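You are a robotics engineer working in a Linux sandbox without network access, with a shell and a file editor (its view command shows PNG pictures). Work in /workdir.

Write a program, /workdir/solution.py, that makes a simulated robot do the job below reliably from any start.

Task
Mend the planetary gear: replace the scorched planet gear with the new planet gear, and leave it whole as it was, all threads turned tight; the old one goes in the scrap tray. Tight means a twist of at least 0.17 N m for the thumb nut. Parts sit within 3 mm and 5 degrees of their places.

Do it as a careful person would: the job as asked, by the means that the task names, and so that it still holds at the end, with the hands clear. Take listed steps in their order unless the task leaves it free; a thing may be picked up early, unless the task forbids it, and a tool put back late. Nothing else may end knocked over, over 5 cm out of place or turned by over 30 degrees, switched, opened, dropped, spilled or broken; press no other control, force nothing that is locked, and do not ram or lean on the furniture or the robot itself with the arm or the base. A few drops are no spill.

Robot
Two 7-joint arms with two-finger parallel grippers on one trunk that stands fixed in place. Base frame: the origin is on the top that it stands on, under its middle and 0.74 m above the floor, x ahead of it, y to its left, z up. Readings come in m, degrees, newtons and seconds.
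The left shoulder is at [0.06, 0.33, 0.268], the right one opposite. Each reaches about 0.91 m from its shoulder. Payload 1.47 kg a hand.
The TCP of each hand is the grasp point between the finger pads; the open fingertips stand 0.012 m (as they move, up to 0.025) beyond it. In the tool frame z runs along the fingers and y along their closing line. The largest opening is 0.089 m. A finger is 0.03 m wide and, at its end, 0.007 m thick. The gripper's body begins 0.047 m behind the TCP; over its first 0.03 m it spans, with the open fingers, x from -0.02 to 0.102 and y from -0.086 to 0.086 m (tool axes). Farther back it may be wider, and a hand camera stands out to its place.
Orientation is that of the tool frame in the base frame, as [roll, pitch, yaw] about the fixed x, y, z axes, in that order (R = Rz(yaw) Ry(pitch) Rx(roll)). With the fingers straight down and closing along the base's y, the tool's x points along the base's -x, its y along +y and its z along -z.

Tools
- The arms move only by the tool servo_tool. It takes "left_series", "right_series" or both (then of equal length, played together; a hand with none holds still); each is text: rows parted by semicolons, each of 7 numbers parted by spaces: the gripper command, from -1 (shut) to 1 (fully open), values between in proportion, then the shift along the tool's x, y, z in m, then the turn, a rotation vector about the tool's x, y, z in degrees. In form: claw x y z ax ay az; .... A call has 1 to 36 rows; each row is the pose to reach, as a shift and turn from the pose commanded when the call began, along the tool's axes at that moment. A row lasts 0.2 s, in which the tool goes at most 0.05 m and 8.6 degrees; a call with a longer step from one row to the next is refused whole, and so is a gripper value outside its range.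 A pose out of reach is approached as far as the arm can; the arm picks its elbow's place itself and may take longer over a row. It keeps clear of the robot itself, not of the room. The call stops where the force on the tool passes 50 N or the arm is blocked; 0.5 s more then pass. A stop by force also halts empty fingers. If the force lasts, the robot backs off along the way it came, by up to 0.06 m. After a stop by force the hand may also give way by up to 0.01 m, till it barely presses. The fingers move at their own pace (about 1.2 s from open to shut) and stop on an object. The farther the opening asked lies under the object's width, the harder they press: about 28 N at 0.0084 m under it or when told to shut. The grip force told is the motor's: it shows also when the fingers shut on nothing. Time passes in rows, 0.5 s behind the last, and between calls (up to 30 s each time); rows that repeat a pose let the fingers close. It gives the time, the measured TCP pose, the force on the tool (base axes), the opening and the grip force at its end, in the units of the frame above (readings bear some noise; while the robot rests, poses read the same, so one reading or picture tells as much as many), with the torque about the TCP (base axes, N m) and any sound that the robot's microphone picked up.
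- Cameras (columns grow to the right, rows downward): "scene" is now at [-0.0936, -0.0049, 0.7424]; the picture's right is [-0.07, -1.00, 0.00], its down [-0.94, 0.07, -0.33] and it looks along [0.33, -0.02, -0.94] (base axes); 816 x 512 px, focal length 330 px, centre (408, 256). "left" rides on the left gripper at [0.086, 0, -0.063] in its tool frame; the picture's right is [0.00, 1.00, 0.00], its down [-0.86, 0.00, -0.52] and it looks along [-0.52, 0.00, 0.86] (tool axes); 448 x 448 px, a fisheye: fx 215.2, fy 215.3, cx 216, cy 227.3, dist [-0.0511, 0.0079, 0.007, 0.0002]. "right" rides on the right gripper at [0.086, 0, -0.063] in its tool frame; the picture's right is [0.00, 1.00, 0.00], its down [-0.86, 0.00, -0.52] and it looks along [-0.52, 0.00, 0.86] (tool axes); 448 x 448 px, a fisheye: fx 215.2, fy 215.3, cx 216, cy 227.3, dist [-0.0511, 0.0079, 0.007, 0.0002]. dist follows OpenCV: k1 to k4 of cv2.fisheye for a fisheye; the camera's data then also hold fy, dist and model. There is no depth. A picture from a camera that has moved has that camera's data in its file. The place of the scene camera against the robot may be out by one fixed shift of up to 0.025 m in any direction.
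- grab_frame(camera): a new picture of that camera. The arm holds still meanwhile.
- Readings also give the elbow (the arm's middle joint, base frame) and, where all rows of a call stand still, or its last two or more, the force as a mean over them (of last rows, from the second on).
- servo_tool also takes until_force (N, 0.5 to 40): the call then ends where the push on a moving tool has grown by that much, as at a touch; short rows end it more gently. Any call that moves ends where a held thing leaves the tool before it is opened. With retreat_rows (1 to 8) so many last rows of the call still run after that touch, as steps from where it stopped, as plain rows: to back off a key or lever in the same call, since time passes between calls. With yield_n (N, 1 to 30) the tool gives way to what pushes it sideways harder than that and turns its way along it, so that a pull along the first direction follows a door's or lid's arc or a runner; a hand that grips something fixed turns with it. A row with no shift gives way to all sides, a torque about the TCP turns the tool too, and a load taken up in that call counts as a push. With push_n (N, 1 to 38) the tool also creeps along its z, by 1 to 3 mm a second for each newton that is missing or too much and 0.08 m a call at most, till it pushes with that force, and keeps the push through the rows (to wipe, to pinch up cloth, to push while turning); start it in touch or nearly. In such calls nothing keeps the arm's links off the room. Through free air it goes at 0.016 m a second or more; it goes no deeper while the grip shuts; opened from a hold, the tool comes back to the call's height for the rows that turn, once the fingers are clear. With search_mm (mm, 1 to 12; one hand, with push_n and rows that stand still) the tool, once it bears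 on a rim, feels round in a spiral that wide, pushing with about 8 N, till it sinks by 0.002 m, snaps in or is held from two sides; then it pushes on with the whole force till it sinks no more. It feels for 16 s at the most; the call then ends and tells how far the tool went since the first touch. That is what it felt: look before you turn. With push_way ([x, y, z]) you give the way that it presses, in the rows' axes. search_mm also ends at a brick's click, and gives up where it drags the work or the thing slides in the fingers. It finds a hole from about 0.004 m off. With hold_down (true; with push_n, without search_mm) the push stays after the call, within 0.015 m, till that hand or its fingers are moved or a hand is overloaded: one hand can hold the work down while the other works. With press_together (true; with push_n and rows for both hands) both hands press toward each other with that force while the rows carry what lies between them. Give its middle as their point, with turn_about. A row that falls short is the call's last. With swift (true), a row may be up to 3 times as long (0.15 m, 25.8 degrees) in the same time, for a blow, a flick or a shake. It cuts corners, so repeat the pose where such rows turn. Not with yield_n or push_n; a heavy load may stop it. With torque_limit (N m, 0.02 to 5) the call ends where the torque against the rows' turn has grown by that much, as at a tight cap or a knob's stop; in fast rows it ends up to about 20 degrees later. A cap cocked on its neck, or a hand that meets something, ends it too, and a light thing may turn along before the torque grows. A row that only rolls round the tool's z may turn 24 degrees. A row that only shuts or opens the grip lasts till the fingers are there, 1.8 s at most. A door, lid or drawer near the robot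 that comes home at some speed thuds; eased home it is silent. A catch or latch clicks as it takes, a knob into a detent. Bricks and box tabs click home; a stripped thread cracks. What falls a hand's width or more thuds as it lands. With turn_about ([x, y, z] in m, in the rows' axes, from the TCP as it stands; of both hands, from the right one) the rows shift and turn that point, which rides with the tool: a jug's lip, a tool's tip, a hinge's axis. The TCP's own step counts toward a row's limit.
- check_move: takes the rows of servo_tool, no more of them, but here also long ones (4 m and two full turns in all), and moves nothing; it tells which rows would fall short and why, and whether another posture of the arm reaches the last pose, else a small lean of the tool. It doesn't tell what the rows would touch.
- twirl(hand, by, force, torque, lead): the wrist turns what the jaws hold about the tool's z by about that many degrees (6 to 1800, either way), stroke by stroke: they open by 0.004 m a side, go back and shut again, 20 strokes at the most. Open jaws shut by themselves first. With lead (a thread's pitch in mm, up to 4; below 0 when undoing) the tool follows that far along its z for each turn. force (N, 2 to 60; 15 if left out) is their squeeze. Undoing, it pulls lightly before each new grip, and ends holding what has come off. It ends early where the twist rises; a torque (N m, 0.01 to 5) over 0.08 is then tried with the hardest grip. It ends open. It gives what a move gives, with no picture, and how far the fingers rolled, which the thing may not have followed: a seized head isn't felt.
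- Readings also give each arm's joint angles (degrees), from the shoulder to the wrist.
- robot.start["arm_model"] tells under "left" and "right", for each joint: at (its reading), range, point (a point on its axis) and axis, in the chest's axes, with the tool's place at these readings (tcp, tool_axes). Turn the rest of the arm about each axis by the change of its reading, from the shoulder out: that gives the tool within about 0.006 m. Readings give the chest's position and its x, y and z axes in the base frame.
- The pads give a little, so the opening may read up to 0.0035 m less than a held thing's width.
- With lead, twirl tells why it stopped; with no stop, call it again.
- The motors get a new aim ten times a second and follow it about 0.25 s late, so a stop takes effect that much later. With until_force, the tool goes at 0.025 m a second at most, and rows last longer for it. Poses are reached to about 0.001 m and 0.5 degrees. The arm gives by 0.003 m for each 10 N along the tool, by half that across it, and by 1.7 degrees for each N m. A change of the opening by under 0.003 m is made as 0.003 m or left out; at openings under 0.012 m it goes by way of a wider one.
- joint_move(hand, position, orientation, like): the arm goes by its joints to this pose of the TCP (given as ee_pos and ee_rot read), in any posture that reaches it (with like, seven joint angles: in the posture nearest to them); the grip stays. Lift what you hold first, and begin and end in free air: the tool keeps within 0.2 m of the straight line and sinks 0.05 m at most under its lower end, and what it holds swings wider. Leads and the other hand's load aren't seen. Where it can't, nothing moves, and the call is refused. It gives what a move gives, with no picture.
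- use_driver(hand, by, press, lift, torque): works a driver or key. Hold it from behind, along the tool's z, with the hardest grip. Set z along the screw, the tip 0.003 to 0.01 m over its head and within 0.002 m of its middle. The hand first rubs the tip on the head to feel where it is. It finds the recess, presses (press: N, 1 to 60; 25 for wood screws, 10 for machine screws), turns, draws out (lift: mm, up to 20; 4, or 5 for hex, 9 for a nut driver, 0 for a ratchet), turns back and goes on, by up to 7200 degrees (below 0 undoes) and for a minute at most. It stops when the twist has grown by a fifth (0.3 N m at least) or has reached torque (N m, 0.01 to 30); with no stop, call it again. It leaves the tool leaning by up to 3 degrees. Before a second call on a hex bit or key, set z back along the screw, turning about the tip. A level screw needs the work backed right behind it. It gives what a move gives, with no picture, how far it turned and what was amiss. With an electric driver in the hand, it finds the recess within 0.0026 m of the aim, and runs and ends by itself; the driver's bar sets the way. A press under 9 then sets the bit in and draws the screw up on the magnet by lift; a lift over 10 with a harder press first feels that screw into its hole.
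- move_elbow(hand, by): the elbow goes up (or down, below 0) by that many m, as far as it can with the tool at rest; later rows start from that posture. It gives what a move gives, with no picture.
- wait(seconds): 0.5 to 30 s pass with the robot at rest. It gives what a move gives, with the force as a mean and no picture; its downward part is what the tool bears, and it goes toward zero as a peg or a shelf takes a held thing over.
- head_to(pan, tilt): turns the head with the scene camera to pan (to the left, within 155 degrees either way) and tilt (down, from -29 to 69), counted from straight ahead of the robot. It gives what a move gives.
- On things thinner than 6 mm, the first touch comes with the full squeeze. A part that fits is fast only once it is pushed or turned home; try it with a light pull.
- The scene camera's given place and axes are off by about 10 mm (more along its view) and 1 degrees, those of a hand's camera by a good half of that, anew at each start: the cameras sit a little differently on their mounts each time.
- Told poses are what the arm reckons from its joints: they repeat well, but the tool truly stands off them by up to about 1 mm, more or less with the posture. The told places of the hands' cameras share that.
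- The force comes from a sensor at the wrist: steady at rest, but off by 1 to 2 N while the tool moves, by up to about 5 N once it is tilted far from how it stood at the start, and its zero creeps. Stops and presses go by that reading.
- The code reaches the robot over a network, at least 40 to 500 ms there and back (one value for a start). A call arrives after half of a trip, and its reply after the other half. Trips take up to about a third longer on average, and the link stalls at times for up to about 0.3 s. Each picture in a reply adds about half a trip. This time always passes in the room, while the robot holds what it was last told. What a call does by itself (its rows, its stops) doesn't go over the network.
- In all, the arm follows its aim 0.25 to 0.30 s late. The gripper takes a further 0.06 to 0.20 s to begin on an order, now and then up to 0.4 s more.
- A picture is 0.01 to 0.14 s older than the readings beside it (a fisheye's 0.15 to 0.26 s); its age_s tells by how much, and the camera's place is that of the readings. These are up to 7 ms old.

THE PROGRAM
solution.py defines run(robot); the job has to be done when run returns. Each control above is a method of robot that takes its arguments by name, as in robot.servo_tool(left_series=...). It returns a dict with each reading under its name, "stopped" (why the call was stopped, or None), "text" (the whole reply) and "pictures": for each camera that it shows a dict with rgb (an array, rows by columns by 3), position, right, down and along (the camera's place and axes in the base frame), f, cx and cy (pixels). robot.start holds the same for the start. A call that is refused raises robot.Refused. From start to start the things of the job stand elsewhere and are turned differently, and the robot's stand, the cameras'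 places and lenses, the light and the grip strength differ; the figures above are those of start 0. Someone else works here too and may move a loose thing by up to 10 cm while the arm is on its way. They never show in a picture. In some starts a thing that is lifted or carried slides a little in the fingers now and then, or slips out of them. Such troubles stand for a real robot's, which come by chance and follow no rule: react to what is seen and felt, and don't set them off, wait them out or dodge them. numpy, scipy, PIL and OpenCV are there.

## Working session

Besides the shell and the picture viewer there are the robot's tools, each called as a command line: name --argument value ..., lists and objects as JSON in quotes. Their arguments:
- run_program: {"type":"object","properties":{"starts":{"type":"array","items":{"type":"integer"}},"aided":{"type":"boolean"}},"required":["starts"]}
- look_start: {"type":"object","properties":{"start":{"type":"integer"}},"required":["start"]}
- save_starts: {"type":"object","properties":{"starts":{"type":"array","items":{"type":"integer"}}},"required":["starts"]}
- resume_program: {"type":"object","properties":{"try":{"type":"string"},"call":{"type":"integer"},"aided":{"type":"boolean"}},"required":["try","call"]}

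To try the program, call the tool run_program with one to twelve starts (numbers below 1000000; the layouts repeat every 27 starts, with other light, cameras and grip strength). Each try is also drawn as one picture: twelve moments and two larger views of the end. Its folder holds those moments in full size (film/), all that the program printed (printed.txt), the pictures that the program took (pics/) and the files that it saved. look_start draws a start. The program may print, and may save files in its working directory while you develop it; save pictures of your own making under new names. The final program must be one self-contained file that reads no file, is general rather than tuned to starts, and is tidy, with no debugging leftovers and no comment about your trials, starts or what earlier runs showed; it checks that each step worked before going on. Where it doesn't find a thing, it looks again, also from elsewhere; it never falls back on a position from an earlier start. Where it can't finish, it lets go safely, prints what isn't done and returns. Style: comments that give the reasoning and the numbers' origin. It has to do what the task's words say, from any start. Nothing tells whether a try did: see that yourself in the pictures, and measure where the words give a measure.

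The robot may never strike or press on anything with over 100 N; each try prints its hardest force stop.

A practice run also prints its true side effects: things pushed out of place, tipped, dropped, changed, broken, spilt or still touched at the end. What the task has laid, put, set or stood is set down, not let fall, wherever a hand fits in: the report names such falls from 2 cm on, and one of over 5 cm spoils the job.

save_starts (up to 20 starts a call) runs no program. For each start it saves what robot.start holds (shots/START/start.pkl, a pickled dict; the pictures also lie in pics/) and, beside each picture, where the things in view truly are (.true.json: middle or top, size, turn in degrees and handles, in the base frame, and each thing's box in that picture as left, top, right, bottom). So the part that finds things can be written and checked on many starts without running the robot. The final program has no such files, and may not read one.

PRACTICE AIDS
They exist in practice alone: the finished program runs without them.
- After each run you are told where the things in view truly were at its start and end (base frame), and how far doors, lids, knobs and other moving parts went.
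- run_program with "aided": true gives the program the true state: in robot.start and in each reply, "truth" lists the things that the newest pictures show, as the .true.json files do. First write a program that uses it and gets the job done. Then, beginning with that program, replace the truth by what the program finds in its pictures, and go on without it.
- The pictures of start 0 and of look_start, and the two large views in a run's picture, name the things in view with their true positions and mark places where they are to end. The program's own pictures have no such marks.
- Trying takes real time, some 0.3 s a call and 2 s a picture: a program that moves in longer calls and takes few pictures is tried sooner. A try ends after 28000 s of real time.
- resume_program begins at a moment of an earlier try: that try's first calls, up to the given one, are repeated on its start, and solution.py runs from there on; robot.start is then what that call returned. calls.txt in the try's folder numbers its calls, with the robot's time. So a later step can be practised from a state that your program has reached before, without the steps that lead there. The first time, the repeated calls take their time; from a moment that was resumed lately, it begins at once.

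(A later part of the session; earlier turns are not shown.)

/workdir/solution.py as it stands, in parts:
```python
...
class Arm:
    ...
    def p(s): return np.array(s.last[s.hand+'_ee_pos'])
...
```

View /workdir/pics/a.png

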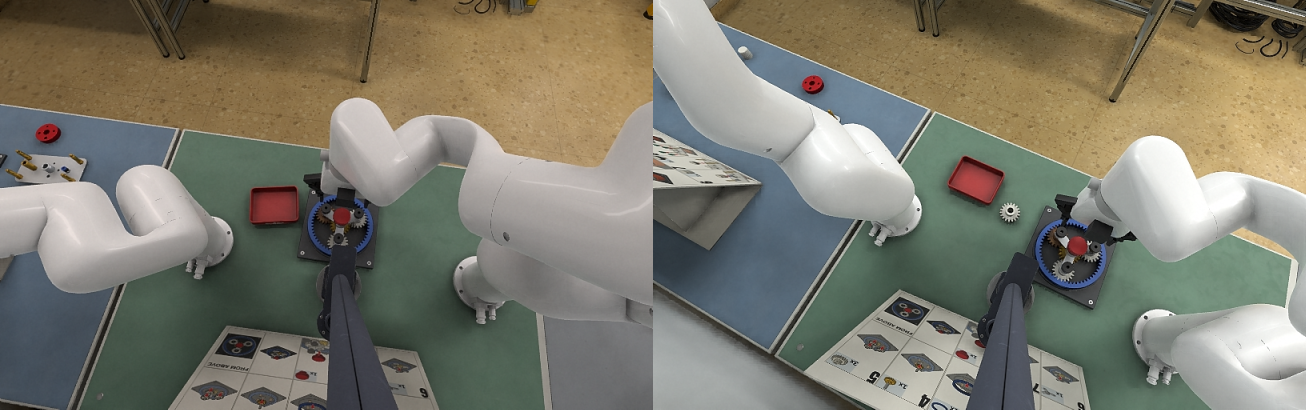

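```bash
cd /workdir; cat > dev/arm.py <<'E'
import math, pickle
import numpy as np, cv2
from scipy.spatial.transform import Rotation as Rot
LOG=open('log.txt','w',buffering=1)
def log(*a): print(*a,file=LOG)
FLIP=np.diag([1.,-1,-1])
BASE={'left':np.array([0.06,0.33]),'right':np.array([0.06,-0.33])}
def wrap(a,period=360): return (a+period/2)%period-period/2
def axes(ang): return FLIP@Rot.from_euler('ZYX',[-ang[0],ang[1],ang[2]],degrees=True).as_matrix()
def G(gap): return float(np.clip(gap/0.089*2-1,-1,1))
def unit(a): return np.array([math.cos(math.radians(a)),math.sin(math.radians(a))])
class Arm:
    def __init__(s,robot,hand):
        s.robot,s.hand=robot,hand; s.last=robot.start; s.grip=1.0
        s.cmd=np.array([0,0,0,180. if hand=='right' else -180.,0,0]); s.sync()
    def rd(s,k): return np.array(s.last[s.hand+'_'+k])
    def measured(s):
        R=Rot.from_euler('xyz',s.rd('ee_rot'),degrees=True).as_matrix()
        a=Rot.from_matrix(FLIP@R).as_euler('ZYX',degrees=True)
        return np.array([*s.rd('ee_pos'),s.cmd[3]+wrap(-a[0]-s.cmd[3]),a[1],a[2]])
    def sync(s): s.cmd=s.measured(); s.n=1
    def az(s,p): 
        d=np.array(p[:2])-BASE[s.hand]; return math.degrees(math.atan2(d[1],d[0]))
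    def text(s,path):
        R0=axes(s.cmd[3:]); rows=[]
        for g,q in path:
            rows.append(' '.join('%.5f'%v for v in (g,*(R0.T@(q[:3]-s.cmd[:3])),*Rot.from_matrix(R0.T@axes(q[3:])).as_rotvec(degrees=True))))
        return {s.hand+'_series':'; '.join(rows)}
    def play(s,path,**kw):
        s.last=s.robot.servo_tool(**s.text(path),**kw)
        s.grip=path[-1][0]
        if s.last['stopped'] or 'push_n' in kw: s.sync()
        else:
            s.cmd=np.array(path[-1][1],float)
            if np.linalg.norm(s.rd('ft_force'))<1.5:
                s.n+=1; s.cmd+=(s.measured()-s.cmd)/s.n
        return s.last['stopped']
    def go(s,p,yaw=None,grip=None,step=0.04,hold=0,**kw):
        goal=np.array([*p,s.cmd[3] if yaw is None else yaw,0,0]); g=s.grip if grip is None else grip
        while True:
            d=goal-s.cmd
            n=max(1,math.ceil(np.linalg.norm(d[:3])/step),math.ceil(np.linalg.norm(d[3:])/8))
            m=min(n,20 if abs(d[3])>160 else 36-hold)
            path=[(g,s.cmd+d*k/n) for k in range(1,m+1)]
            st=s.play(path+path[-1:]*hold,**kw)
            if st or m==n: return st
    def jaws(s,g): s.play([(g,s.cmd)])
    def swing(s,p,yaw):
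        az=s.az(p); sg=1 if s.hand=='right' else -1
        s.last=s.robot.joint_move(hand=s.hand,position=list(map(float,p)),orientation=[180,0,wrap(yaw)],like=[sg*az,-25,0,115,0,80,sg*(az-yaw)])
        s.cmd=np.array([*p,yaw,0,0.]); s.n=4
    def show(s,tag=''):
        log(tag,'t=%.1f'%s.last['t'],np.round(s.rd('ee_pos')*1000,1),np.round(s.measured()[3:],1),'F',s.rd('ft_force'),'Tz',s.rd('torque')[2],'gap',s.rd('finger_gap'),s.rd('finger_force'),(s.last['stopped'] or '')[:200])
N=[0]
def snap(robot,cam,name):
    r=robot.grab_frame(camera=cam); N[0]+=1
    pickle.dump(dict(r),open('%03d_%s.pkl'%(N[0],name),'wb'))
    return r
def truth(r,name): return [t for t in r['truth'] if t['name']==name]
def pt(r,*names):
    for t in r['truth']:
        if t['name'] in names: log('   T',t['name'],t['centre'],t['yaw'],t.get('tilt'))
def tail(r): return [l for l in r['text'].split('\n') if not l.startswith(('left','right','chest','head','t:'))]
E
cat dev/arm.py > solution.py; cat >> solution.py <<'E'
def run(robot):
    s=robot.start
    c=np.array(truth(s,'ring gear')[0]['centre'][:2]); gy=truth(s,'ring gear')[0]['yaw']
    arms={h:Arm(robot,h) for h in ('left','right')}
    for h,sg in (('left',1),('right',-1)):
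        a=arms[h]; a.go([*a.cmd[:2],0.37]); a.swing([*(BASE[h]+0.42*unit(sg*55)),0.38],sg*55-sg*150); a.show('park'); log(a.rd('joint angles'))
    a.last=robot.head_to(pan=0,tilt=69)
    r=snap(robot,'scene','scene')
    tray=np.array([t for t in r['truth'] if t['name']=='scrap'][0]['top'][:2])
    spare=[t for t in truth(r,'planet gear') if t['centre'][2]<0.02][0]
    A=arms['right' if gy!=0 else 'left']; H=A.hand
    A.last=r
    A.swing([c[0]+0.05,c[1],0.36],0); A.show('ready'); log(A.rd('joint angles'))
    A.go([*c,0.2],0); snap(robot,H,'high')
    for yaw in (-70,70,0):
        A.go([*c,0.135],yaw); snap(robot,H,'cal')
    side=-1 if gy!=0 else 1
    if gy!=0: spots=[c+[0.135,-0.13],c+[0.135,-0.07],c+[0.135,-0.01],c+[0.135,0.05],c+[0.06,-0.16]]
    else: spots=[np.array(v) for v in ((0.12,0.16),(0.18,0.16),(0.24,0.16),(0.30,0.12),(0.22,0.25))]
    def setdown(xy,z,gap,name):
        A.go([*xy,A.cmd[2]]); A.go([*xy,z+0.01]); snap(robot,H,name+'_low')
        A.go([*xy,z-0.005],step=0.002,until_force=2); A.show('set '+name)
        A.jaws(G(gap)); A.go([*xy,z+0.04]); pt(snap(robot,H,name+'_parked'),name); A.go([*xy,0.125])
    # wheel
    A.go([*c,0.125],grip=G(0.055)); A.go([*c,0.099],step=0.01); A.jaws(-1); A.show('wheel')
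    A.go([*c,0.125],step=0.005); A.show('lifted'); snap(robot,H,'wheel_held')
    setdown(spots[0],0.035,0.055,'hand wheel')
    studs=[c+0.045*unit(gy+k*120) for k in range(3)]
    OPEN=G(0.031); Z=0.0775
    def rolls(g,q,by):
        n=math.ceil(abs(by)/23.9); return [(g,q+[0,0,0,by*k/n,0,0]) for k in range(1,n+1)]
    up=np.array([0,0,1e-3,0,0,0]); SW=143
    for k,st in enumerate(studs):
        A.go([*st,0.125],-SW/2,grip=OPEN); snap(robot,H,'nut_above'); A.go([*st,Z],step=0.02)
        path=[]; q=A.cmd.copy()
        for i in range(25):
            q=np.array([*st,Z+i*SW/360e3,-SW/2,0,0]); e=q+[0,0,0,SW,0,0]
            path+=[(-1,q)]+rolls(-1,q,SW)+[(-1,e+3*up)]*2
            stop=A.play(path); A.show('undo %d'%i)
            if stop or A.rd('ft_force')[2]>-1.5: break
            e=e+up*SW/360
            path=[(-1,e),(OPEN,e)]+rolls(OPEN,e,-SW)
        A.go([*st,0.10],step=0.005); A.show('off'); pt(snap(robot,H,'nut_held'),'thumb nut')
        A.go([*st,0.125],0)
        setdown(spots[1+k],0.039,0.035,'thumb nut')
    A.go([*c,0.125],0,grip=G(0.04)); snap(robot,H,'carrier_above'); A.go([*c,0.072],step=0.01); A.jaws(-1); A.show('carrier')
    A.go([*c,0.085],step=0.003); A.show('up'); A.go([*c,0.118],step=0.005); A.show('up'); pt(snap(robot,H,'carrier_held'),'planet carrier','sun gear')
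    setdown(spots[4],0.033,0.04,'planet carrier')
    st=studs[2]
    A.go([*st,0.125],60,grip=G(0.034)); snap(robot,H,'old_above'); A.go([*st,0.09]); snap(robot,H,'old_above'); A.go([*st,0.0562],step=0.005,until_force=5); A.show('old'); A.jaws(-1); A.show('old')
    A.go([*st,0.07],step=0.003); A.show('up'); A.go([*st,0.10],step=0.005); A.show('up'); pt(snap(robot,H,'old_held'),'scorched planet gear')
    A.go([*st,0.125]); snap(robot,H,'old_held')
    A.go([*tray,0.125],0); A.show('tray'); snap(robot,H,'tray')
    setdown(tray,0.046,0.035,'scorched planet gear')
    r=snap(robot,'scene','scene')
    spare=[t for t in truth(r,'planet gear') if t['centre'][2]<0.02][0]; sp=np.array(spare['centre'][:2])
    yaw=wrap(spare['yaw']-(gy+250-60),20)
    A.go([*sp,0.125],yaw,grip=G(0.04)); snap(robot,H,'spare'); A.go([*sp,0.07]); snap(robot,H,'spare')
    A.go([*sp,0.0422],step=0.005); A.jaws(-1); A.show('new'); A.go([*sp,0.06]); snap(robot,H,'new_held'); A.go([*sp,0.125])
    A.go([*st,0.125],60); A.go([*st,0.102]); pt(snap(robot,H,'new_above'),'planet gear')
    A.go([*st,0.05],step=0.002,until_force=4); A.show('insert'); pt(snap(robot,H,'new_in'),'planet gear','sun gear','ring gear')
E
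```

```text
(no output)
```

run_program --starts '[19,6,4,12]' --aided true

```text
start 19: the program ran to its end; ended at 380 s after 169 calls; force stops 0; side effects: none; picture: runs/012_start19/film.png
truly, at the start (base frame, m): ring gear middle [0.155, 0.035, 0.022], turned 0.0 degrees; planet gear middle [0.2, 0.035, 0.026], turned 10.0 degrees; planet gear middle [0.133, 0.074, 0.026], turned 130.0 degrees; planet gear middle [0.221, -0.125, 0.012], turned -88.0 degrees; sun gear middle [0.155, 0.035, 0.045], turned 0.0 degrees; planet carrier middle [0.166, 0.035, 0.049], turned -90.0 degrees; thumb nut middle [0.2, 0.035, 0.056], turned -90.0 degrees; thumb nut middle [0.133, 0.074, 0.056], turned -90.0 degrees; thumb nut middle [0.132, -0.004, 0.056], turned -90.0 degrees; hand wheel middle [0.155, 0.035, 0.078], turned 0.0 degrees; scorched planet gear middle [0.132, -0.004, 0.026], turned -110.0 degrees; scrap top [0.04, -0.17, 0.004], turned -65.0 degrees; leaflet middle [0.454, 0.001, 0.133], turned -104.0 degrees
truly, at the end (base frame, m): ring gear middle [0.155, 0.035, 0.022], turned 0.0 degrees; planet gear middle [0.2, 0.035, 0.026], turned 10.0 degrees; planet gear middle [0.133, 0.074, 0.026], turned 130.0 degrees; bronze bush middle [0.132, -0.004, 0.026], turned -90.0 degrees; planet gear middle [0.221, -0.125, 0.012], turned -88.0 degrees; sun gear middle [0.155, 0.035, 0.045], turned 0.0 degrees; thumb nut middle [0.3, 0.12, 0.011], turned -26.0 degrees; scorched planet gear middle [0.04, -0.17, 0.016], turned -170.0 degrees; scrap top [0.04, -0.17, 0.004], turned -65.0 degrees; scrap tray middle [0.04, -0.17, 0.012], turned -65.0 degrees; vacuum gauge middle [0.21, -0.81, 0.018], turned -90.0 degrees; gauge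 stand middle [0.21, -0.81, 0.005], turned -90.0 degrees; leaflet middle [0.418, -0.935, 0.133], turned -90.0 degrees; gripper plate middle [0.115, -0.74, 0.024], turned -86.0 degrees; leaflet middle [0.454, 0.001, 0.133], turned -104.0 degrees

start 6: the program ran to its end; ended at 385 s after 169 calls; force stops 0; side effects: pg scrap was pushed out of place; pg scrap is still touched; picture: runs/012_start6/film.png
truly, at the start (base frame, m): ring gear middle [0.145, -0.035, 0.022], turned -180.0 degrees; planet gear middle [0.1, -0.035, 0.026], turned -170.0 degrees; planet gear middle [0.168, -0.074, 0.026], turned -50.0 degrees; planet gear middle [0.123, 0.099, 0.012], turned -75.0 degrees; sun gear middle [0.145, -0.035, 0.045], turned -180.0 degrees; planet carrier middle [0.134, -0.035, 0.049], turned 90.0 degrees; thumb nut middle [0.1, -0.035, 0.056], turned 90.0 degrees; thumb nut middle [0.167, -0.074, 0.056], turned 90.0 degrees; thumb nut middle [0.168, 0.004, 0.056], turned 90.0 degrees; hand wheel middle [0.145, -0.035, 0.078], turned -180.0 degrees; scorched planet gear middle [0.167, 0.004, 0.026], turned 70.0 degrees; scrap top [0.22, 0.24, 0.004], turned 90.0 degrees; scrap tray middle [0.22, 0.24, 0.012], turned 90.0 degrees
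truly, at the end (base frame, m): ring gear middle [0.145, -0.035, 0.022], turned -180.0 degrees; planet gear middle [0.1, -0.035, 0.026], turned -170.0 degrees; planet gear middle [0.168, -0.074, 0.026], turned -50.0 degrees; bronze bush middle [0.167, 0.004, 0.026], turned 91.0 degrees; planet gear middle [0.123, 0.099, 0.012], turned -75.0 degrees; sun gear middle [0.145, -0.035, 0.045], turned 180.0 degrees; planet carrier middle [0.194, -0.195, 0.01], turned 90.0 degrees; thumb nut middle [0.281, -0.106, 0.011], turned 146.0 degrees; thumb nut middle [0.281, -0.045, 0.011], turned 151.0 degrees; thumb nut middle [0.28, 0.015, 0.011], turned 168.0 degrees; hand wheel middle [0.281, -0.165, 0.014], turned 180.0 degrees; scorched planet gear middle [0.192, 0.123, 0.033], turned 75.0 degrees; scrap top [0.184, 0.127, 0.022], turned 153.0 degrees; scrap tray middle [0.186, 0.127, 0.03], turned 153.0 degrees; adapter disc middle [0.29, 0.8, 0.007], turned 110.0 degrees; gripper plate middle [0.185, 0.74, 0.024], turned 94.0 degrees

start 4: the program ran to its end; ended at 391 s after 169 calls; force stops 1, the hardest at 60 N; side effects: none; picture: runs/012_start4/film.png
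truly, at the start (base frame, m): ring gear middle [0.155, 0.035, 0.022], turned 0.0 degrees; planet gear middle [0.2, 0.035, 0.026], turned 10.0 degrees; planet gear middle [0.133, 0.074, 0.026], turned 130.0 degrees; planet gear middle [0.097, -0.091, 0.012], turned -69.0 degrees; sun gear middle [0.155, 0.035, 0.045], turned 0.0 degrees; planet carrier middle [0.166, 0.035, 0.049], turned -90.0 degrees; thumb nut middle [0.2, 0.035, 0.056], turned -90.0 degrees; thumb nut middle [0.133, 0.074, 0.056], turned -90.0 degrees; thumb nut middle [0.132, -0.004, 0.056], turned -90.0 degrees; hand wheel middle [0.155, 0.035, 0.078], turned 0.0 degrees; scorched planet gear middle [0.132, -0.004, 0.026], turned -110.0 degrees; scrap top [0.104, -0.211, 0.004], turned -169.0 degrees; leaflet middle [0.436, 0.068, 0.133], turned -106.0 degrees; scrap tray middle [0.104, -0.211, 0.012], turned -169.0 degrees
truly, at the end (base frame, m): ring gear middle [0.155, 0.035, 0.022], turned 0.0 degrees; bronze bush middle [0.2, 0.035, 0.026], turned -90.0 degrees; planet gear middle [0.2, 0.035, 0.026], turned 10.0 degrees; bronze bush middle [0.133, 0.074, 0.025], turned -90.0 degrees; planet gear middle [0.133, 0.074, 0.026], turned 130.0 degrees; bronze bush middle [0.132, -0.004, 0.026], turned -91.0 degrees; planet gear middle [0.095, -0.091, 0.012], turned -67.0 degrees; sun gear middle [0.155, 0.035, 0.045], turned 0.0 degrees; planet carrier middle [0.23, 0.25, 0.01], turned -90.0 degrees; thumb nut middle [0.18, 0.16, 0.011], turned -31.0 degrees; hand wheel middle [0.119, 0.16, 0.014], turned 0.0 degrees; scorched planet gear middle [0.109, -0.15, 0.028], turned -157.0 degrees; scrap top [0.104, -0.211, 0.004], turned -169.0 degrees; scrap tray middle [0.104, -0.211, 0.012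], turned -169.0 degrees; leaflet middle [0.436, 0.068, 0.133], turned -106.0 degrees; vacuum gauge middle [0.21, -0.81, 0.018], turned -90.0 degrees

start 12: the program ran to its end; ended at 389 s after 169 calls; force stops 5, the hardest at 60 N; side effects: pg planet2 is still touched; picture: runs/012_start12/film.png
truly, at the start (base frame, m): ring gear middle [0.145, -0.085, 0.022], turned -180.0 degrees; planet gear middle [0.1, -0.085, 0.026], turned -170.0 degrees; planet gear middle [0.168, -0.124, 0.026], turned -50.0 degrees; planet gear middle [0.245, 0.072, 0.012], turned -49.0 degrees; sun gear middle [0.145, -0.085, 0.045], turned -180.0 degrees; planet carrier middle [0.134, -0.085, 0.049], turned 90.0 degrees; thumb nut middle [0.1, -0.085, 0.056], turned 90.0 degrees; thumb nut middle [0.167, -0.124, 0.056], turned 90.0 degrees; thumb nut middle [0.168, -0.046, 0.056], turned 90.0 degrees; hand wheel middle [0.145, -0.085, 0.078], turned -180.0 degrees; scorched planet gear middle [0.167, -0.046, 0.026], turned 70.0 degrees; scrap top [0.22, 0.19, 0.004], turned 90.0 degrees; scrap tray middle [0.22, 0.19, 0.012], turned 90.0 degrees
truly, at the end (base frame, m): ring gear middle [0.145, -0.085, 0.022], turned -180.0 degrees; planet gear middle [0.1, -0.085, 0.026], turned -170.0 degrees; planet gear middle [0.168, -0.124, 0.026], turned -50.0 degrees; planet gear middle [0.168, -0.045, 0.05], turned 10.0 degrees; sun gear middle [0.145, -0.085, 0.045], turned 180.0 degrees; planet carrier middle [0.196, -0.244, 0.01], turned 90.0 degrees; thumb nut middle [0.279, -0.156, 0.011], turned 147.0 degrees; thumb nut middle [0.28, -0.095, 0.011], turned 152.0 degrees; thumb nut middle [0.281, -0.035, 0.011], turned 152.0 degrees; hand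 wheel middle [0.28, -0.215, 0.014], turned 180.0 degrees; scorched planet gear middle [0.168, -0.046, 0.026], turned 70.0 degrees; scrap top [0.22, 0.19, 0.004], turned 90.0 degrees; scrap tray middle [0.22, 0.19, 0.012], turned 90.0 degrees; leaflet middle [-0.161, -0.17, 0.133], turned 89.0 degrees; adapter disc middle [0.29, 0.75, 0.007], turned 110.0 degrees; gripper plate middle [0.185, 0.69, 0.024], turned 94.0 degrees
```

```bash
cd /workdir; grep -v "undo [0-9] \|undo 1[0-2]" runs/012_start19/log.txt | cut -c1-150
```

```text
park t=3.7 [300.6 674.4 379.6] [-94.7   0.    0. ] F [-0.2  0.1  0. ] Tz 0.0 gap 0.0888 0.0 
[ -43.1  -10.7  -10.4  103.3   -2.    87.2 -148. ]
park t=8.2 [ 300.6 -673.5  379.8] [94.8 -0.1 -0. ] F [0.1 0.2 0. ] Tz 0.0 gap 0.0888 0.1 
[ -43.   -10.9  -10.5  103.4   -2.    87.2 -148. ]
ready t=14.2 [204.5  35.1 359.9] [-0.2  0.1  0.2] F [-0.2  0.2  0.2] Tz 0.01 gap 0.0888 0.0 
[ 61.  -28.5   2.2 122.    0.9  86.6  62.7]
wheel t=29.4 [155.   35.2  99.2] [-0.  0.  0.] F [-0.4  0.1  0.3] Tz 0.0 gap 0.0389 27.1 
lifted t=31.2 [154.7  34.9 124.8] [-0.  0.  0.] F [-0.3  0.2 -0.4] Tz 0.0 gap 0.0389 27.7 
set hand wheel t=36.7 [120.3 160.1  34.9] [-0.  0.  0.] F [0.  0.4 0.7] Tz 0.0 gap 0.0389 27.5 stopped in row 7 (left hand): the force on the tool cha
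   T hand wheel [0.12, 0.16, 0.014] 0.0 0
undo 13 t=114.6 [199.6  34.4  82.9] [71.7 -0.3 -0.3] F [ 0.6 -5.9 -9.2] Tz -0.01 gap 0.0224 27.4 
undo 14 t=119.7 [200.   34.5  83.2] [71.8 -0.1 -0.1] F [ 1.1 -3.5 -9.1] Tz -0.01 gap 0.0227 27.8 
undo 15 t=124.7 [199.8  34.7  86.4] [71.6  0.1  0. ] F [-0.3  0.3  0. ] Tz -0.01 gap 0.0227 28.3 
off t=125.9 [200.7  35.3 100.1] [71.5  0.  -0.1] F [-0.3  0.2 -0.4] Tz 0.0 gap 0.0227 27.9 
   T thumb nut [0.201, 0.035, 0.078] 40.0 0
   T thumb nut [0.133, 0.074, 0.056] -90.0 0
   T thumb nut [0.132, -0.004, 0.056] -90.0 0
set thumb nut t=132.9 [180.2 160.3  33.5] [-0.  -0.1 -0.2] F [-0.2  0.2 -0.1] Tz 0.0 gap 0.0227 28.0 
   T thumb nut [0.18, 0.16, 0.011] -32.0 0
   T thumb nut [0.133, 0.074, 0.056] -90.0 0
   T thumb nut [0.132, -0.004, 0.056] -90.0 0
undo 13 t=210.5 [132.1  73.4  82.8] [71.9 -0.3  0. ] F [ 0.8 -6.5 -8.5] Tz 0.0 gap 0.0224 27.9 
undo 14 t=215.7 [132.3  73.8  83.2] [71.5 -0.2  0. ] F [ 1.3 -3.6 -7.9] Tz -0.02 gap 0.0224 27.8 
undo 15 t=220.7 [132.4  73.7  86.4] [71.5  0.   0. ] F [-0.2  0.1 -0.2] Tz 0.0 gap 0.0227 27.7 
off t=221.8 [133.   73.4 100.3] [71.5  0.   0. ] F [-0.3  0.4 -0.2] Tz -0.01 gap 0.0227 27.4 
   T thumb nut [0.18, 0.16, 0.011] -32.0 0
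   T thumb nut [0.133, 0.074, 0.079] 45.0 0
   T thumb nut [0.132, -0.004, 0.056] -90.0 0
set thumb nut t=228.9 [240.  160.   34.1] [ 0.  -0.2 -0. ] F [-0.1  0.4  0. ] Tz 0.0 gap 0.0227 27.8 
   T thumb nut [0.18, 0.16, 0.011] -32.0 0
   T thumb nut [0.24, 0.16, 0.011] -26.0 0
   T thumb nut [0.132, -0.004, 0.056] -90.0 0
undo 13 t=306.6 [132.1  -4.9  82.5] [71.8 -0.4 -0. ] F [-0.5 -6.4 -8.2] Tz 0.0 gap 0.0224 27.6 
undo 14 t=311.6 [132.1  -4.8  83.1] [72.  -0.3 -0. ] F [ 0.1 -7.  -9.6] Tz -0.03 gap 0.0224 28.1 
undo 15 t=316.8 [132.1  -3.6  86.2] [71.3 -0.1 -0. ] F [-0.1  0.2 -0.2] Tz 0.0 gap 0.0227 28.1 
off t=317.9 [132.2  -3.3  99.6] [71.3 -0.1 -0. ] F [ 0.   0.4 -0.3] Tz -0.01 gap 0.0227 27.8 
   T thumb nut [0.18, 0.16, 0.011] -32.0 0
   T thumb nut [0.24, 0.16, 0.011] -26.0 0
   T thumb nut [0.133, -0.003, 0.078] 45.0 0
set thumb nut t=325.5 [299.6 120.4  33.6] [ 0.1 -0.1  0.1] F [-0.1  0.3 -0.2] Tz 0.0 gap 0.0227 28.3 
   T thumb nut [0.18, 0.16, 0.011] -32.0 0
   T thumb nut [0.24, 0.16, 0.011] -26.0 0
   T thumb nut [0.3, 0.12, 0.011] -26.0 0
carrier t=333.7 [155.1  35.3  71.7] [ 0.  -0.1  0.1] F [-0.5 -0.3 -0.1] Tz -0.01 gap 0.03 28.3 
up t=335.2 [155.1  35.3  84.6] [ 0.1 -0.1  0.1] F [-0.3  0.2 -1. ] Tz -0.01 gap 0.03 27.7 
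up t=337.2 [154.8  34.8 118.1] [0.1 0.  0.1] F [-0.2  0.2 -1.1] Tz -0.01 gap 0.03 28.2 
   T sun gear [0.155, 0.035, 0.045] 0.0 0
   T planet carrier [0.166, 0.035, 0.095] -90.0 0
set planet carrier t=342.1 [219.8 250.2  33.2] [0.1 0.  0.2] F [-0.1  0.6  0.3] Tz -0.01 gap 0.03 28.0 stopped in row 7 (left hand): the force on the 
   T planet carrier [0.231, 0.25, 0.01] -90.0 0
old t=350.1 [132.4  -3.5  57. ] [59.9  0.  -0. ] F [0.  0.1 0.2] Tz -0.01 gap 0.0339 0.0 
old t=351.5 [132.4  -3.5  57. ] [59.9 -0.1 -0. ] F [-0.3  0.1  0.3] Tz -0.01 gap 0.0235 28.0 
up t=353.0 [132.7  -4.   69.9] [59.9 -0.1 -0. ] F [-0.1  0.1 -0.4] Tz -0.02 gap 0.0235 27.9 
up t=355.0 [132.7  -3.7 100.8] [59.9 -0.1 -0. ] F [-0.4  0.3 -0.3] Tz -0.01 gap 0.0235 28.4 
   T scorched planet gear [0.133, -0.004, 0.07] -110.0 0
tray t=358.5 [  40.7 -170.4  125. ] [ 0.1 -0.2  0.1] F [ 0.1  0.2 -0.1] Tz 0.0 gap 0.0235 28.0 
set scorched planet gear t=362.3 [  40.  -170.    46.9] [ 0.1 -0.2 -0. ] F [0.  0.1 0.4] Tz -0.01 gap 0.0235 27.6 stopped in row 7 (left hand): the fo
   T scorched planet gear [0.04, -0.17, 0.016] -170.0 0
new t=369.6 [  40.3 -170.1  123.9] [0.  0.3 0. ] F [-0.2  0.1  0. ] Tz -0.01 gap 0.0 22.6 
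   T planet gear [0.2, 0.035, 0.026] 10.0 0
   T planet gear [0.133, 0.074, 0.026] 130.0 0
   T planet gear [0.221, -0.125, 0.012] -88.0 0
insert t=380.1 [ 20.3 -78.7  49.5] [39.6  0.  -0.4] F [0.2 0.4 0.1] Tz -0.01 gap 0.0 22.5 
   T ring gear [0.155, 0.035, 0.022] 0.0 0
   T planet gear [0.2, 0.035, 0.026] 10.0 0
   T planet gear [0.133, 0.074, 0.026] 130.0 0
   T planet gear [0.221, -0.125, 0.012] -88.0 0
   T sun gear [0.155, 0.035, 0.045] 0.0 0
```

```bash
cd /workdir; for s in 6 4 12; do echo == $s; grep -v "undo \|   T " runs/012_start$s/log.txt | cut -c1-330 | sed 's/ee_//; s/the force on the tool changed by as much as was asked.*/TOUCH/' | grep -v "^park\|^\[\|^ready" | cut -c1-230 | tail -n +3; done; grep "^new\|^insert\|^tray" runs/012_start19/log.txt; tail -25 runs/012_start19/calls.txt | tr '\n' ';'
```

```text
== 6
set hand wheel t=36.2 [ 280.3 -164.7   35. ] [0. 0. 0.] F [0.1 0.3 0.4] Tz 0.0 gap 0.0389 27.5 stopped in row 8 (right hand): TOUCH
off t=125.5 [ 99.9 -35.4  99.6] [71.3  0.3 -0.1] F [ 0.1  0.6 -0.2] Tz 0.01 gap 0.0227 27.8 
set thumb nut t=134.4 [ 280.8 -104.4   33.6] [ 0.2  0.  -0. ] F [0.1 0.9 0.3] Tz 0.01 gap 0.0227 27.6 
off t=223.8 [168.4 -73.9  99.8] [71.5 -0.1  0.1] F [ 0.5  0.3 -0.3] Tz 0.01 gap 0.0227 28.2 
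set thumb nut t=230.8 [280.4 -44.6  33.7] [ 0.  0. -0.] F [0.1 0.6 0. ] Tz 0.01 gap 0.0227 27.7 
off t=319.5 [167.7   4.8 100. ] [71.5  0.   0. ] F [-0.1  0.7 -0.4] Tz 0.01 gap 0.0227 27.9 
set thumb nut t=326.5 [280.3  15.   33.8] [0.3 0.  0.2] F [-0.2  0.8 -0.3] Tz 0.02 gap 0.0224 28.2 
carrier t=334.2 [144.8 -34.8  72.4] [-0.2  0.  -0. ] F [-0.1  0.7 -0.2] Tz 0.02 gap 0.03 26.9 
up t=335.8 [145.6 -34.9  85.2] [-0.2  0.  -0. ] F [ 0.   0.8 -1.2] Tz 0.01 gap 0.03 27.9 
up t=337.8 [145.  -34.5 118. ] [-0.2  0.  -0. ] F [ 0.   0.8 -1.4] Tz 0.01 gap 0.03 27.5 
set planet carrier t=343.7 [ 205.3 -194.8   33.5] [-0.2  0.  -0. ] F [-0.1  0.9 -0.1] Tz 0.01 gap 0.03 28.0 stopped in row 7 (right hand): TOUCH
old t=351.8 [167.4   3.6  55.7] [60.1 -0.2 -0.1] F [-0.2  0.7 -0.2] Tz 0.01 gap 0.034 0.0 
old t=353.1 [167.4   3.6  55.7] [60.1 -0.2 -0.1] F [-0.3  0.6 -0.3] Tz 0.02 gap 0.0235 27.4 
up t=354.7 [167.8   3.4  69.6] [60.1 -0.1 -0.1] F [ 0.   0.6 -0.9] Tz 0.02 gap 0.0235 28.0 
up t=356.7 [167.    3.8 100.1] [60.1 -0.2 -0.1] F [-0.2  0.7 -0.9] Tz 0.02 gap 0.0235 28.2 
tray t=360.4 [218.3 232.5 124.1] [ 1.9  0.  -0. ] F [ 0.2  0.4 -0.5] Tz 0.02 gap 0.0235 27.9 
set scorched planet gear t=364.8 [217.5 233.4  45.5] [2.  0.1 0. ] F [-0.2  0.8  0.1] Tz 0.02 gap 0.0235 28.1 stopped in row 8 (right hand): TOUCH
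new t=374.2 [191.2 190.7  42.5] [2.  0.1 0.1] F [-0.3  0.7 -0.5] Tz 0.04 gap 0.0027 25.1 
insert t=384.8 [226.2  74.8  50.6] [63.3 -0.2  0.3] F [0.5 0.6 0.7] Tz 0.02 gap 0.0035 25.1 
== 4
set hand wheel t=38.2 [119.6 159.8  35.5] [0.1 0.  0. ] F [0.1 0.3 0.7] Tz 0.0 gap 0.0388 27.7 stopped in row 7 (left hand): TOUCH
off t=127.7 [200.   35.2  99.8] [71.3  0.2 -0. ] F [-0.1  0.1 -0.3] Tz 0.0 gap 0.0227 27.8 
set thumb nut t=135.2 [180.5 159.8  33.9] [-0.   0.  -0.1] F [-0.2  0.5 -0.1] Tz 0.01 gap 0.0227 28.4 
off t=224.4 [132.6  73.9 100.2] [71.5  0.2 -0. ] F [-0.2  0.4 -0.3] Tz -0.01 gap 0.0227 27.9 
set thumb nut t=231.9 [240.1 160.3  34.1] [-0.1  0.  -0.1] F [-0.4  0.4 -0.1] Tz 0.0 gap 0.0227 28.1 
off t=322.1 [132.4  -4.3 100. ] [71.5  0.1  0.2] F [-0.3  0.6 -0.4] Tz -0.01 gap 0.0227 28.3 
set thumb nut t=330.1 [300.2 119.9  33.6] [0.1 0.1 0. ] F [-0.2  0.6 -0.4] Tz 0.01 gap 0.0227 27.0 
carrier t=338.7 [155.4  34.9  72.2] [ 0.1  0.1 -0.1] F [-0.3 -0.8 -0.1] Tz 0.0 gap 0.0301 27.6 
up t=340.4 [155.1  34.8  84.7] [0.1 0.1 0. ] F [-0.2  0.1 -0.9] Tz 0.0 gap 0.0301 27.3 
up t=342.4 [154.9  34.9 118.3] [ 0.2  0.1 -0.1] F [-0.2  0.5 -0.9] Tz 0.0 gap 0.0301 27.5 
set planet carrier t=347.7 [219.8 249.9  33.4] [0.2 0.  0.1] F [-0.1  0.6  0.2] Tz 0.02 gap 0.0301 28.2 stopped in row 7 (left hand): TOUCH
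old t=356.5 [133.1  -3.7  56.4] [59.9  0.   0.1] F [-0.4  0.7 -0.1] Tz 0.01 gap 0.0339 0.0 
old t=357.9 [133.1  -3.7  56.4] [59.9  0.   0.1] F [-0.4  0.6  0.1] Tz 0.01 gap 0.0234 27.9 
up t=359.6 [132.4  -3.8  69.8] [59.9  0.   0.1] F [ 0.3  0.6 -0.5] Tz -0.01 gap 0.0234 27.6 
up t=361.6 [132.8  -3.1  99.9] [59.9  0.   0.1] F [-0.3  0.8 -0.6] Tz -0.01 gap 0.0234 28.2 
tray t=364.9 [ 111.3 -157.1  124.8] [15.6  0.1  0.1] F [-0.2  0.6 -0.4] Tz 0.01 gap 0.0234 27.5 
set scorched planet gear t=368.3 [ 112.5 -164.4   64.1] [15.7 -0.1 -0.4] F [-0.4  1.   1.7] Tz 0.0 gap 0.0231 27.8 stopped in row 2 (left hand): TOUCH
new t=381.3 [102.2 -76.9  38.4] [ 1.3  0.  -0.1] F [-0.3 -3.7  6.9] Tz 0.0 gap 0.0206 22.3 
insert t=390.3 [132.2  -4.   78.3] [59.8  0.  -0.1] F [-0.3  0.2  0.6] Tz -0.01 gap 0.0 21.6 stopped in row 14 (left hand): TOUCH
== 12
set hand wheel t=37.3 [ 280.2 -214.4   35.1] [-0.1 -0.1  0.2] F [0.  0.1 0.2] Tz 0.0 gap 0.0388 27.2 stopped in row 7 (right hand): TOUCH
off t=127.4 [100.1 -85.6  99.6] [71.4  0.2 -0.1] F [ 0.1  0.1 -0.2] Tz 0.0 gap 0.0228 27.7 
set thumb nut t=135.0 [ 280.1 -155.    34. ] [-0.  -0.1 -0. ] F [-0.3  0.2  0.2] Tz 0.0 gap 0.0228 27.3 
off t=225.0 [ 167.9 -123.3  100.2] [71.6  0.1  0. ] F [-0.2  0.   0.1] Tz 0.01 gap 0.0228 27.9 
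set thumb nut t=232.2 [279.7 -94.7  33.9] [0.1 0.2 0.1] F [-0.2 -0.1  0.4] Tz 0.01 gap 0.0228 27.4 
off t=321.7 [167.5 -45.3 100.4] [71.4  0.  -0.1] F [0.1 0.3 0.8] Tz 0.01 gap 0.0228 27.5 
set thumb nut t=330.4 [280.3 -34.8  34. ] [-0.2  0.1  0.1] F [0.2 0.1 0.6] Tz 0.02 gap 0.0228 27.8 
carrier t=338.8 [145.  -85.4  71.9] [-0.1  0.1  0. ] F [-0.2  0.1  0.3] Tz 0.01 gap 0.0299 28.3 
up t=340.4 [145.3 -85.   85.6] [-0.1  0.1  0. ] F [ 0.1  0.7 -0.3] Tz 0.01 gap 0.0299 28.1 
up t=342.5 [145.4 -85.3 118.6] [-0.1  0.1  0. ] F [-0.1  0.  -0.5] Tz 0.01 gap 0.0299 28.3 
set planet carrier t=348.4 [ 207.8 -243.7   38.2] [-0.1 -0.5 -0.2] F [ 0.2  0.1 -0.3] Tz 0.01 gap 0.0299 27.9 
old t=358.1 [169.6 -44.7  63.2] [60.  -0.3  0.2] F [0.2 0.1 0.6] Tz 0.01 gap 0.034 0.0 
old t=359.7 [168.8 -44.2  63.8] [60.1 -0.3  0.3] F [-2.1  1.7  0.7] Tz 0.04 gap 0.0054 28.2 
up t=361.3 [168.8 -44.2  63.8] [60.  -0.2  0.4] F [ -0.6  15.7 -34.7] Tz -0.01 gap 0.0054 28.0 
up t=362.2 [168.4 -44.5  65. ] [60.  -0.3  0.3] F [0.1 0.2 0.4] Tz 0.02 gap 0.0054 28.1 stopped in row 2 (right hand): the force on the tool passed its limit at 50 N (the readings are from after the stop); the commanded pose is no
tray t=365.8 [168.5 -43.4  69.5] [54.  -3.9 -1.6] F [ 0.8 -1.4  2. ] Tz 0.03 gap 0.0054 27.9 stopped in row 3 (right hand): the force on the tool passed its limit at 50 N (the readings are from after the stop); the commanded pose 
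set scorched planet gear t=369.0 [170.7 -40.1  67.9] [53.5 -9.  -2.2] F [ 0.2 -0.5  0.3] Tz 0.02 gap 0.0061 27.9 stopped in row 2 (right hand): TOUCH
new t=380.2 [244.6  72.1  42. ] [ 1.  -0.3 -0.1] F [0.1 0.4 0.5] Tz 0.02 gap 0.0235 28.6 
insert t=388.6 [167.5 -45.8  80. ] [59.6  0.   0.1] F [-0.2  0.2  0.9] Tz 0.01 gap 0.0235 28.3 stopped in row 13 (right hand): TOUCH
tray t=358.5 [  40.7 -170.4  125. ] [ 0.1 -0.2  0.1] F [ 0.1  0.2 -0.1] Tz 0.0 gap 0.0235 28.0 
new t=369.6 [  40.3 -170.1  123.9] [0.  0.3 0. ] F [-0.2  0.1  0. ] Tz -0.01 gap 0.0 22.6 
insert t=380.1 [ 20.3 -78.7  49.5] [39.6  0.  -0.4] F [0.2 0.4 0.1] Tz -0.01 gap 0.0 22.5 
145 358.5 s servo_tool;146 358.5 s grab_frame;147 359.3 s servo_tool;148 360.3 s servo_tool;149 360.4 s grab_frame;150 362.3 s servo_tool;151 363.5 s servo_tool;152 364.3 s servo_tool;153 364.3 s grab_frame;154 365.1 s servo_tool;155 365.2 s grab_frame;156 366.5 s servo_tool;157 366.5 s grab_frame;158 367.3 s servo_tool;159 367.4 s grab_frame;160 368.2 s servo_tool;161 369.6 s servo_tool;162 370.3 s servo_tool;163 370.4 s grab_frame;164 371.2 s servo_tool;165 372.9 s servo_tool;166 373.7 s servo_tool;167 373.8 s grab_frame;168 380.1 s servo_tool;169 380.1 s grab_frame;
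```

```bash
cd /workdir; cat dev/arm.py > solution.py; cat >> solution.py <<'E'
def run(robot):
    s=robot.start
    gy=truth(s,'ring gear')[0]['yaw']; c=np.array([0.15,0.0])
    arms={h:Arm(robot,h) for h in ('left','right')}
    for h,sg in (('left',1),('right',-1)):
        a=arms[h]; a.go([*a.cmd[:2],0.37]); a.swing([*(BASE[h]+0.58*unit(sg*75)),0.38],sg*75-sg*150); a.show('park'); log(a.rd('joint angles'))
    A=arms['right' if gy!=0 else 'left']; H=A.hand
    A.swing([c[0]+0.05,c[1],0.36],0); A.go([*c,0.135],0); log(A.rd('joint angles'))
    res={}
    for x in np.arange(0,0.36,0.05):
        for y in np.arange(-0.35,0.36,0.05):
            if np.hypot(x,y)<0.09 or min(np.linalg.norm([x,y]-b) for b in BASE.values())<0.1: continue
            for yaw in range(-135,136,45):
                path=[(-0.3,np.array([x,y,z,yaw,0,0])) for z in (0.125,0.045,0.125)]+[(-0.3,A.cmd)]
                try: r=robot.check_move(**A.text(path))['text']
                except robot.Refused as e: r='refused '+str(e)
                res[round(x,2),round(y,2),yaw]=r
    pickle.dump(res,open('reach.pkl','wb'))
E
```

```text
(no output)
```

run_program --starts '[19,6]' --aided true

```text
start 19: the program ran to its end; ended at 49 s after 664 calls; force stops 0; side effects: none; picture: runs/013_start19/film.png
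truly, at the start (base frame, m): ring gear middle [0.155, 0.035, 0.022], turned 0.0 degrees; planet gear middle [0.2, 0.035, 0.026], turned 10.0 degrees; planet gear middle [0.133, 0.074, 0.026], turned 130.0 degrees; planet gear middle [0.221, -0.125, 0.012], turned -88.0 degrees; sun gear middle [0.155, 0.035, 0.045], turned 0.0 degrees; planet carrier middle [0.166, 0.035, 0.049], turned -90.0 degrees; thumb nut middle [0.2, 0.035, 0.056], turned -90.0 degrees; thumb nut middle [0.133, 0.074, 0.056], turned -90.0 degrees; thumb nut middle [0.132, -0.004, 0.056], turned -90.0 degrees; hand wheel middle [0.155, 0.035, 0.078], turned 0.0 degrees; scorched planet gear middle [0.132, -0.004, 0.026], turned -110.0 degrees; scrap top [0.04, -0.17, 0.004], turned -65.0 degrees; leaflet middle [0.454, 0.001, 0.133], turned -104.0 degrees
truly, at the end (base frame, m): ring gear middle [0.155, 0.035, 0.022], turned 0.0 degrees; planet gear middle [0.2, 0.035, 0.026], turned 10.0 degrees; planet gear middle [0.133, 0.074, 0.026], turned 130.0 degrees; planet gear middle [0.221, -0.125, 0.012], turned -88.0 degrees; sun gear middle [0.155, 0.035, 0.045], turned 0.0 degrees; planet carrier middle [0.166, 0.035, 0.049], turned -90.0 degrees; thumb nut middle [0.2, 0.035, 0.056], turned -90.0 degrees; thumb nut middle [0.133, 0.074, 0.056], turned -90.0 degrees; thumb nut middle [0.132, -0.004, 0.056], turned -90.0 degrees; hand wheel middle [0.155, 0.035, 0.078], turned 0.0 degrees; scorched planet gear middle [0.132, -0.004, 0.026], turned -110.0 degrees; scrap top [0.04, -0.17, 0.004], turned -65.0 degrees; scrap tray middle [0.04, -0.17, 0.012], turned -65.0 degrees; leaflet middle [0.454, 0.001, 0.133], turned -104.0 degrees; leaflet middle [0.418, -0.935, 0.133], turned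 -90.0 degrees; vacuum gauge middle [0.21, -0.81, 0.018], turned -90.0 degrees

start 6: the program ran to its end; ended at 45 s after 664 calls; force stops 0; side effects: none; picture: runs/013_start6/film.png
truly, at the start (base frame, m): ring gear middle [0.145, -0.035, 0.022], turned -180.0 degrees; planet gear middle [0.1, -0.035, 0.026], turned -170.0 degrees; planet gear middle [0.168, -0.074, 0.026], turned -50.0 degrees; planet gear middle [0.123, 0.099, 0.012], turned -75.0 degrees; sun gear middle [0.145, -0.035, 0.045], turned -180.0 degrees; planet carrier middle [0.134, -0.035, 0.049], turned 90.0 degrees; thumb nut middle [0.1, -0.035, 0.056], turned 90.0 degrees; thumb nut middle [0.167, -0.074, 0.056], turned 90.0 degrees; thumb nut middle [0.168, 0.004, 0.056], turned 90.0 degrees; hand wheel middle [0.145, -0.035, 0.078], turned -180.0 degrees; scorched planet gear middle [0.167, 0.004, 0.026], turned 70.0 degrees; scrap top [0.22, 0.24, 0.004], turned 90.0 degrees; scrap tray middle [0.22, 0.24, 0.012], turned 90.0 degrees
truly, at the end (base frame, m): ring gear middle [0.145, -0.035, 0.022], turned -180.0 degrees; planet gear middle [0.1, -0.035, 0.026], turned -170.0 degrees; planet gear middle [0.168, -0.074, 0.026], turned -50.0 degrees; planet gear middle [0.123, 0.099, 0.012], turned -75.0 degrees; sun gear middle [0.145, -0.035, 0.045], turned -180.0 degrees; planet carrier middle [0.134, -0.035, 0.049], turned 90.0 degrees; thumb nut middle [0.1, -0.035, 0.056], turned 90.0 degrees; thumb nut middle [0.167, -0.074, 0.056], turned 90.0 degrees; thumb nut middle [0.168, 0.004, 0.056], turned 90.0 degrees; hand wheel middle [0.145, -0.035, 0.078], turned -180.0 degrees; scorched planet gear middle [0.167, 0.004, 0.026], turned 70.0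 degrees; scrap top [0.22, 0.24, 0.004], turned 90.0 degrees; scrap tray middle [0.22, 0.24, 0.012], turned 90.0 degrees; leaflet middle [-0.18, -0.109, 0.133], turned 91.0 degrees; vacuum gauge middle [0.09, 0.81, 0.018], turned 90.0 degrees; adapter disc middle [0.29, 0.8, 0.007], turned 110.0 degrees
```

```bash
cd /workdir; cat > dev/reachshow.py <<'E'
import pickle,sys,numpy as np,re,collections
for d in sys.argv[1:]:
    res=pickle.load(open(d+'/reach.pkl','rb')); print(open(d+'/log.txt').read())
    ys=sorted({k[1] for k in res},reverse=True)
    print('     '+' '.join('%7.2f'%y for y in ys))
    for x in sorted({k[0] for k in res},reverse=True):
        print('%.2f '%x+' '.join(''.join(' ' if (x,y,a) not in res else '#' if 'every row' in res[x,y,a] else ('r' if re.search(r'short: row [34]',res[x,y,a]) else '.') for a in range(-135,136,45)) for y in ys))
    print(collections.Counter(re.sub(r'[-\d.]+','N',v.split('(',1)[-1].split(';')[0]) for v in res.values()).most_common(8))
E
python3 dev/reachshow.py runs/013_start19 runs/013_start6
```

```text
park t=5.0 [210.8 890.3 380.1] [-75.3   0.    0.2] F [-0.1 -0.1  0. ] Tz 0.0 gap 0.0888 0.0 
[ -79.6   25.4    7.3   58.1   -3.    96.5 -148.6]
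park t=10.2 [ 209.9 -890.5  380.5] [74.9  0.1 -0.3] F [0.1 0.  0.2] Tz 0.0 gap 0.0888 0.2 
[ -79.5   25.4    6.9   58.    -2.7   96.7 -148.5]
[ 66.  -16.9   8.8 150.5   3.3  46.3  72.3]

        0.35    0.30    0.25    0.20    0.15    0.10    0.05   -0.00   -0.05   -0.10   -0.15   -0.20   -0.25   -0.30   -0.35
0.35 ####### ####### ####### ####### ####### ####### ####### ####### ####### ####### ####### ####### ####### ######. .......
0.30 ####### ####### ####### ####### ####### ####### ####### ####### ####### ####### ####### ####### ####### ######. .......
0.25 ####### ####### ####### ####### ####### ####### ####### ####### ####### ####### ####### ####### ######. ###.##. .......
0.20 ....... ....... ....... ######. ####### ####### ####### ####### ####### ####### ####### ######. ....... ....... .......
0.15                 ....... ....... ######. ######. ####### ####### ####### ####### ######. ..####. .......                
0.10                         ....... #####.. ######. ####### #.###.# ####### ######. ######. ....##.                        
0.05                         ....... ###.... .#####.                         ######. ######. ..#.##.                        
0.00                 ....... ....... ####... ....##.                         ###.... #####.. ....... .......                
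[('every row is in reach', 481), ("row N: the arm would meet the robot's body", 71), ('row N: the arm would meet the other arm', 55), ('row N: joint N, N at its end (N is at the shoulder)', 34), ('row N: the arm is stretched', 12), ('row N: joint N at its end (N is at the shoulder)', 4), ('row N: joint N, N, N at its end (N is at the shoulder)', 1)]
park t=4.3 [209.8 890.7 379.8] [-75.    0.2   0.2] F [0.1 0.  0. ] Tz -0.01 gap 0.0888 0.0 
[ -79.8   25.7    7.5   57.7   -3.    96.8 -148.4]
park t=8.5 [ 209.6 -890.7  379.6] [74.9  0.  -0.3] F [0.  0.  0.1] Tz 0.0 gap 0.0888 0.2 
[ -84.2   25.7   14.4   58.3   -6.    96.6 -146.8]
[ 66.1 -16.8   8.7 150.6   3.6  46.3  72.1]

        0.35    0.30    0.25    0.20    0.15    0.10    0.05   -0.00   -0.05   -0.10   -0.15   -0.20   -0.25   -0.30   -0.35
0.35 ....... .###### ####### ####### ####### ####### ####### ####### ####### ####### ####### ####### ####### ####### #######
0.30 ....... .###### ####### ####### ####### ####### ####### ####### ####### ####### ####### ####### ####### ####### #######
0.25 ....... .#..#.# .###### ####### ####### ####### ####### ####### ####### ####### ####### ####### ####### ####### #######
0.20 ....... ....... ....... .###### ####### ####### ####### ####### ####### ####### ####### .###### ....... ....... .......
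0.15                 ....... .####.. .###### ####### ####### ####### ####### .###### .###### ....... .......                
0.10                         .##.... .###### .###### ####### #.###.# ####### .###### ..##### .......                        
0.05                         .##.#.. .###### .######                         .#####. ....### .......                        
0.00                 ....... ....... ..##### ....###                         .##.... ...#### ....... .......                
[('every row is in reach', 479), ("row N: the arm would meet the robot's body", 71), ('row N: the arm would meet the other arm', 57), ('row N: joint N, N at its end (N is at the shoulder)', 34), ('row N: the arm is stretched', 12), ('row N: joint N at its end (N is at the shoulder)', 4), ('row N: joint N, N, N at its end (N is at the shoulder)', 1)]
```

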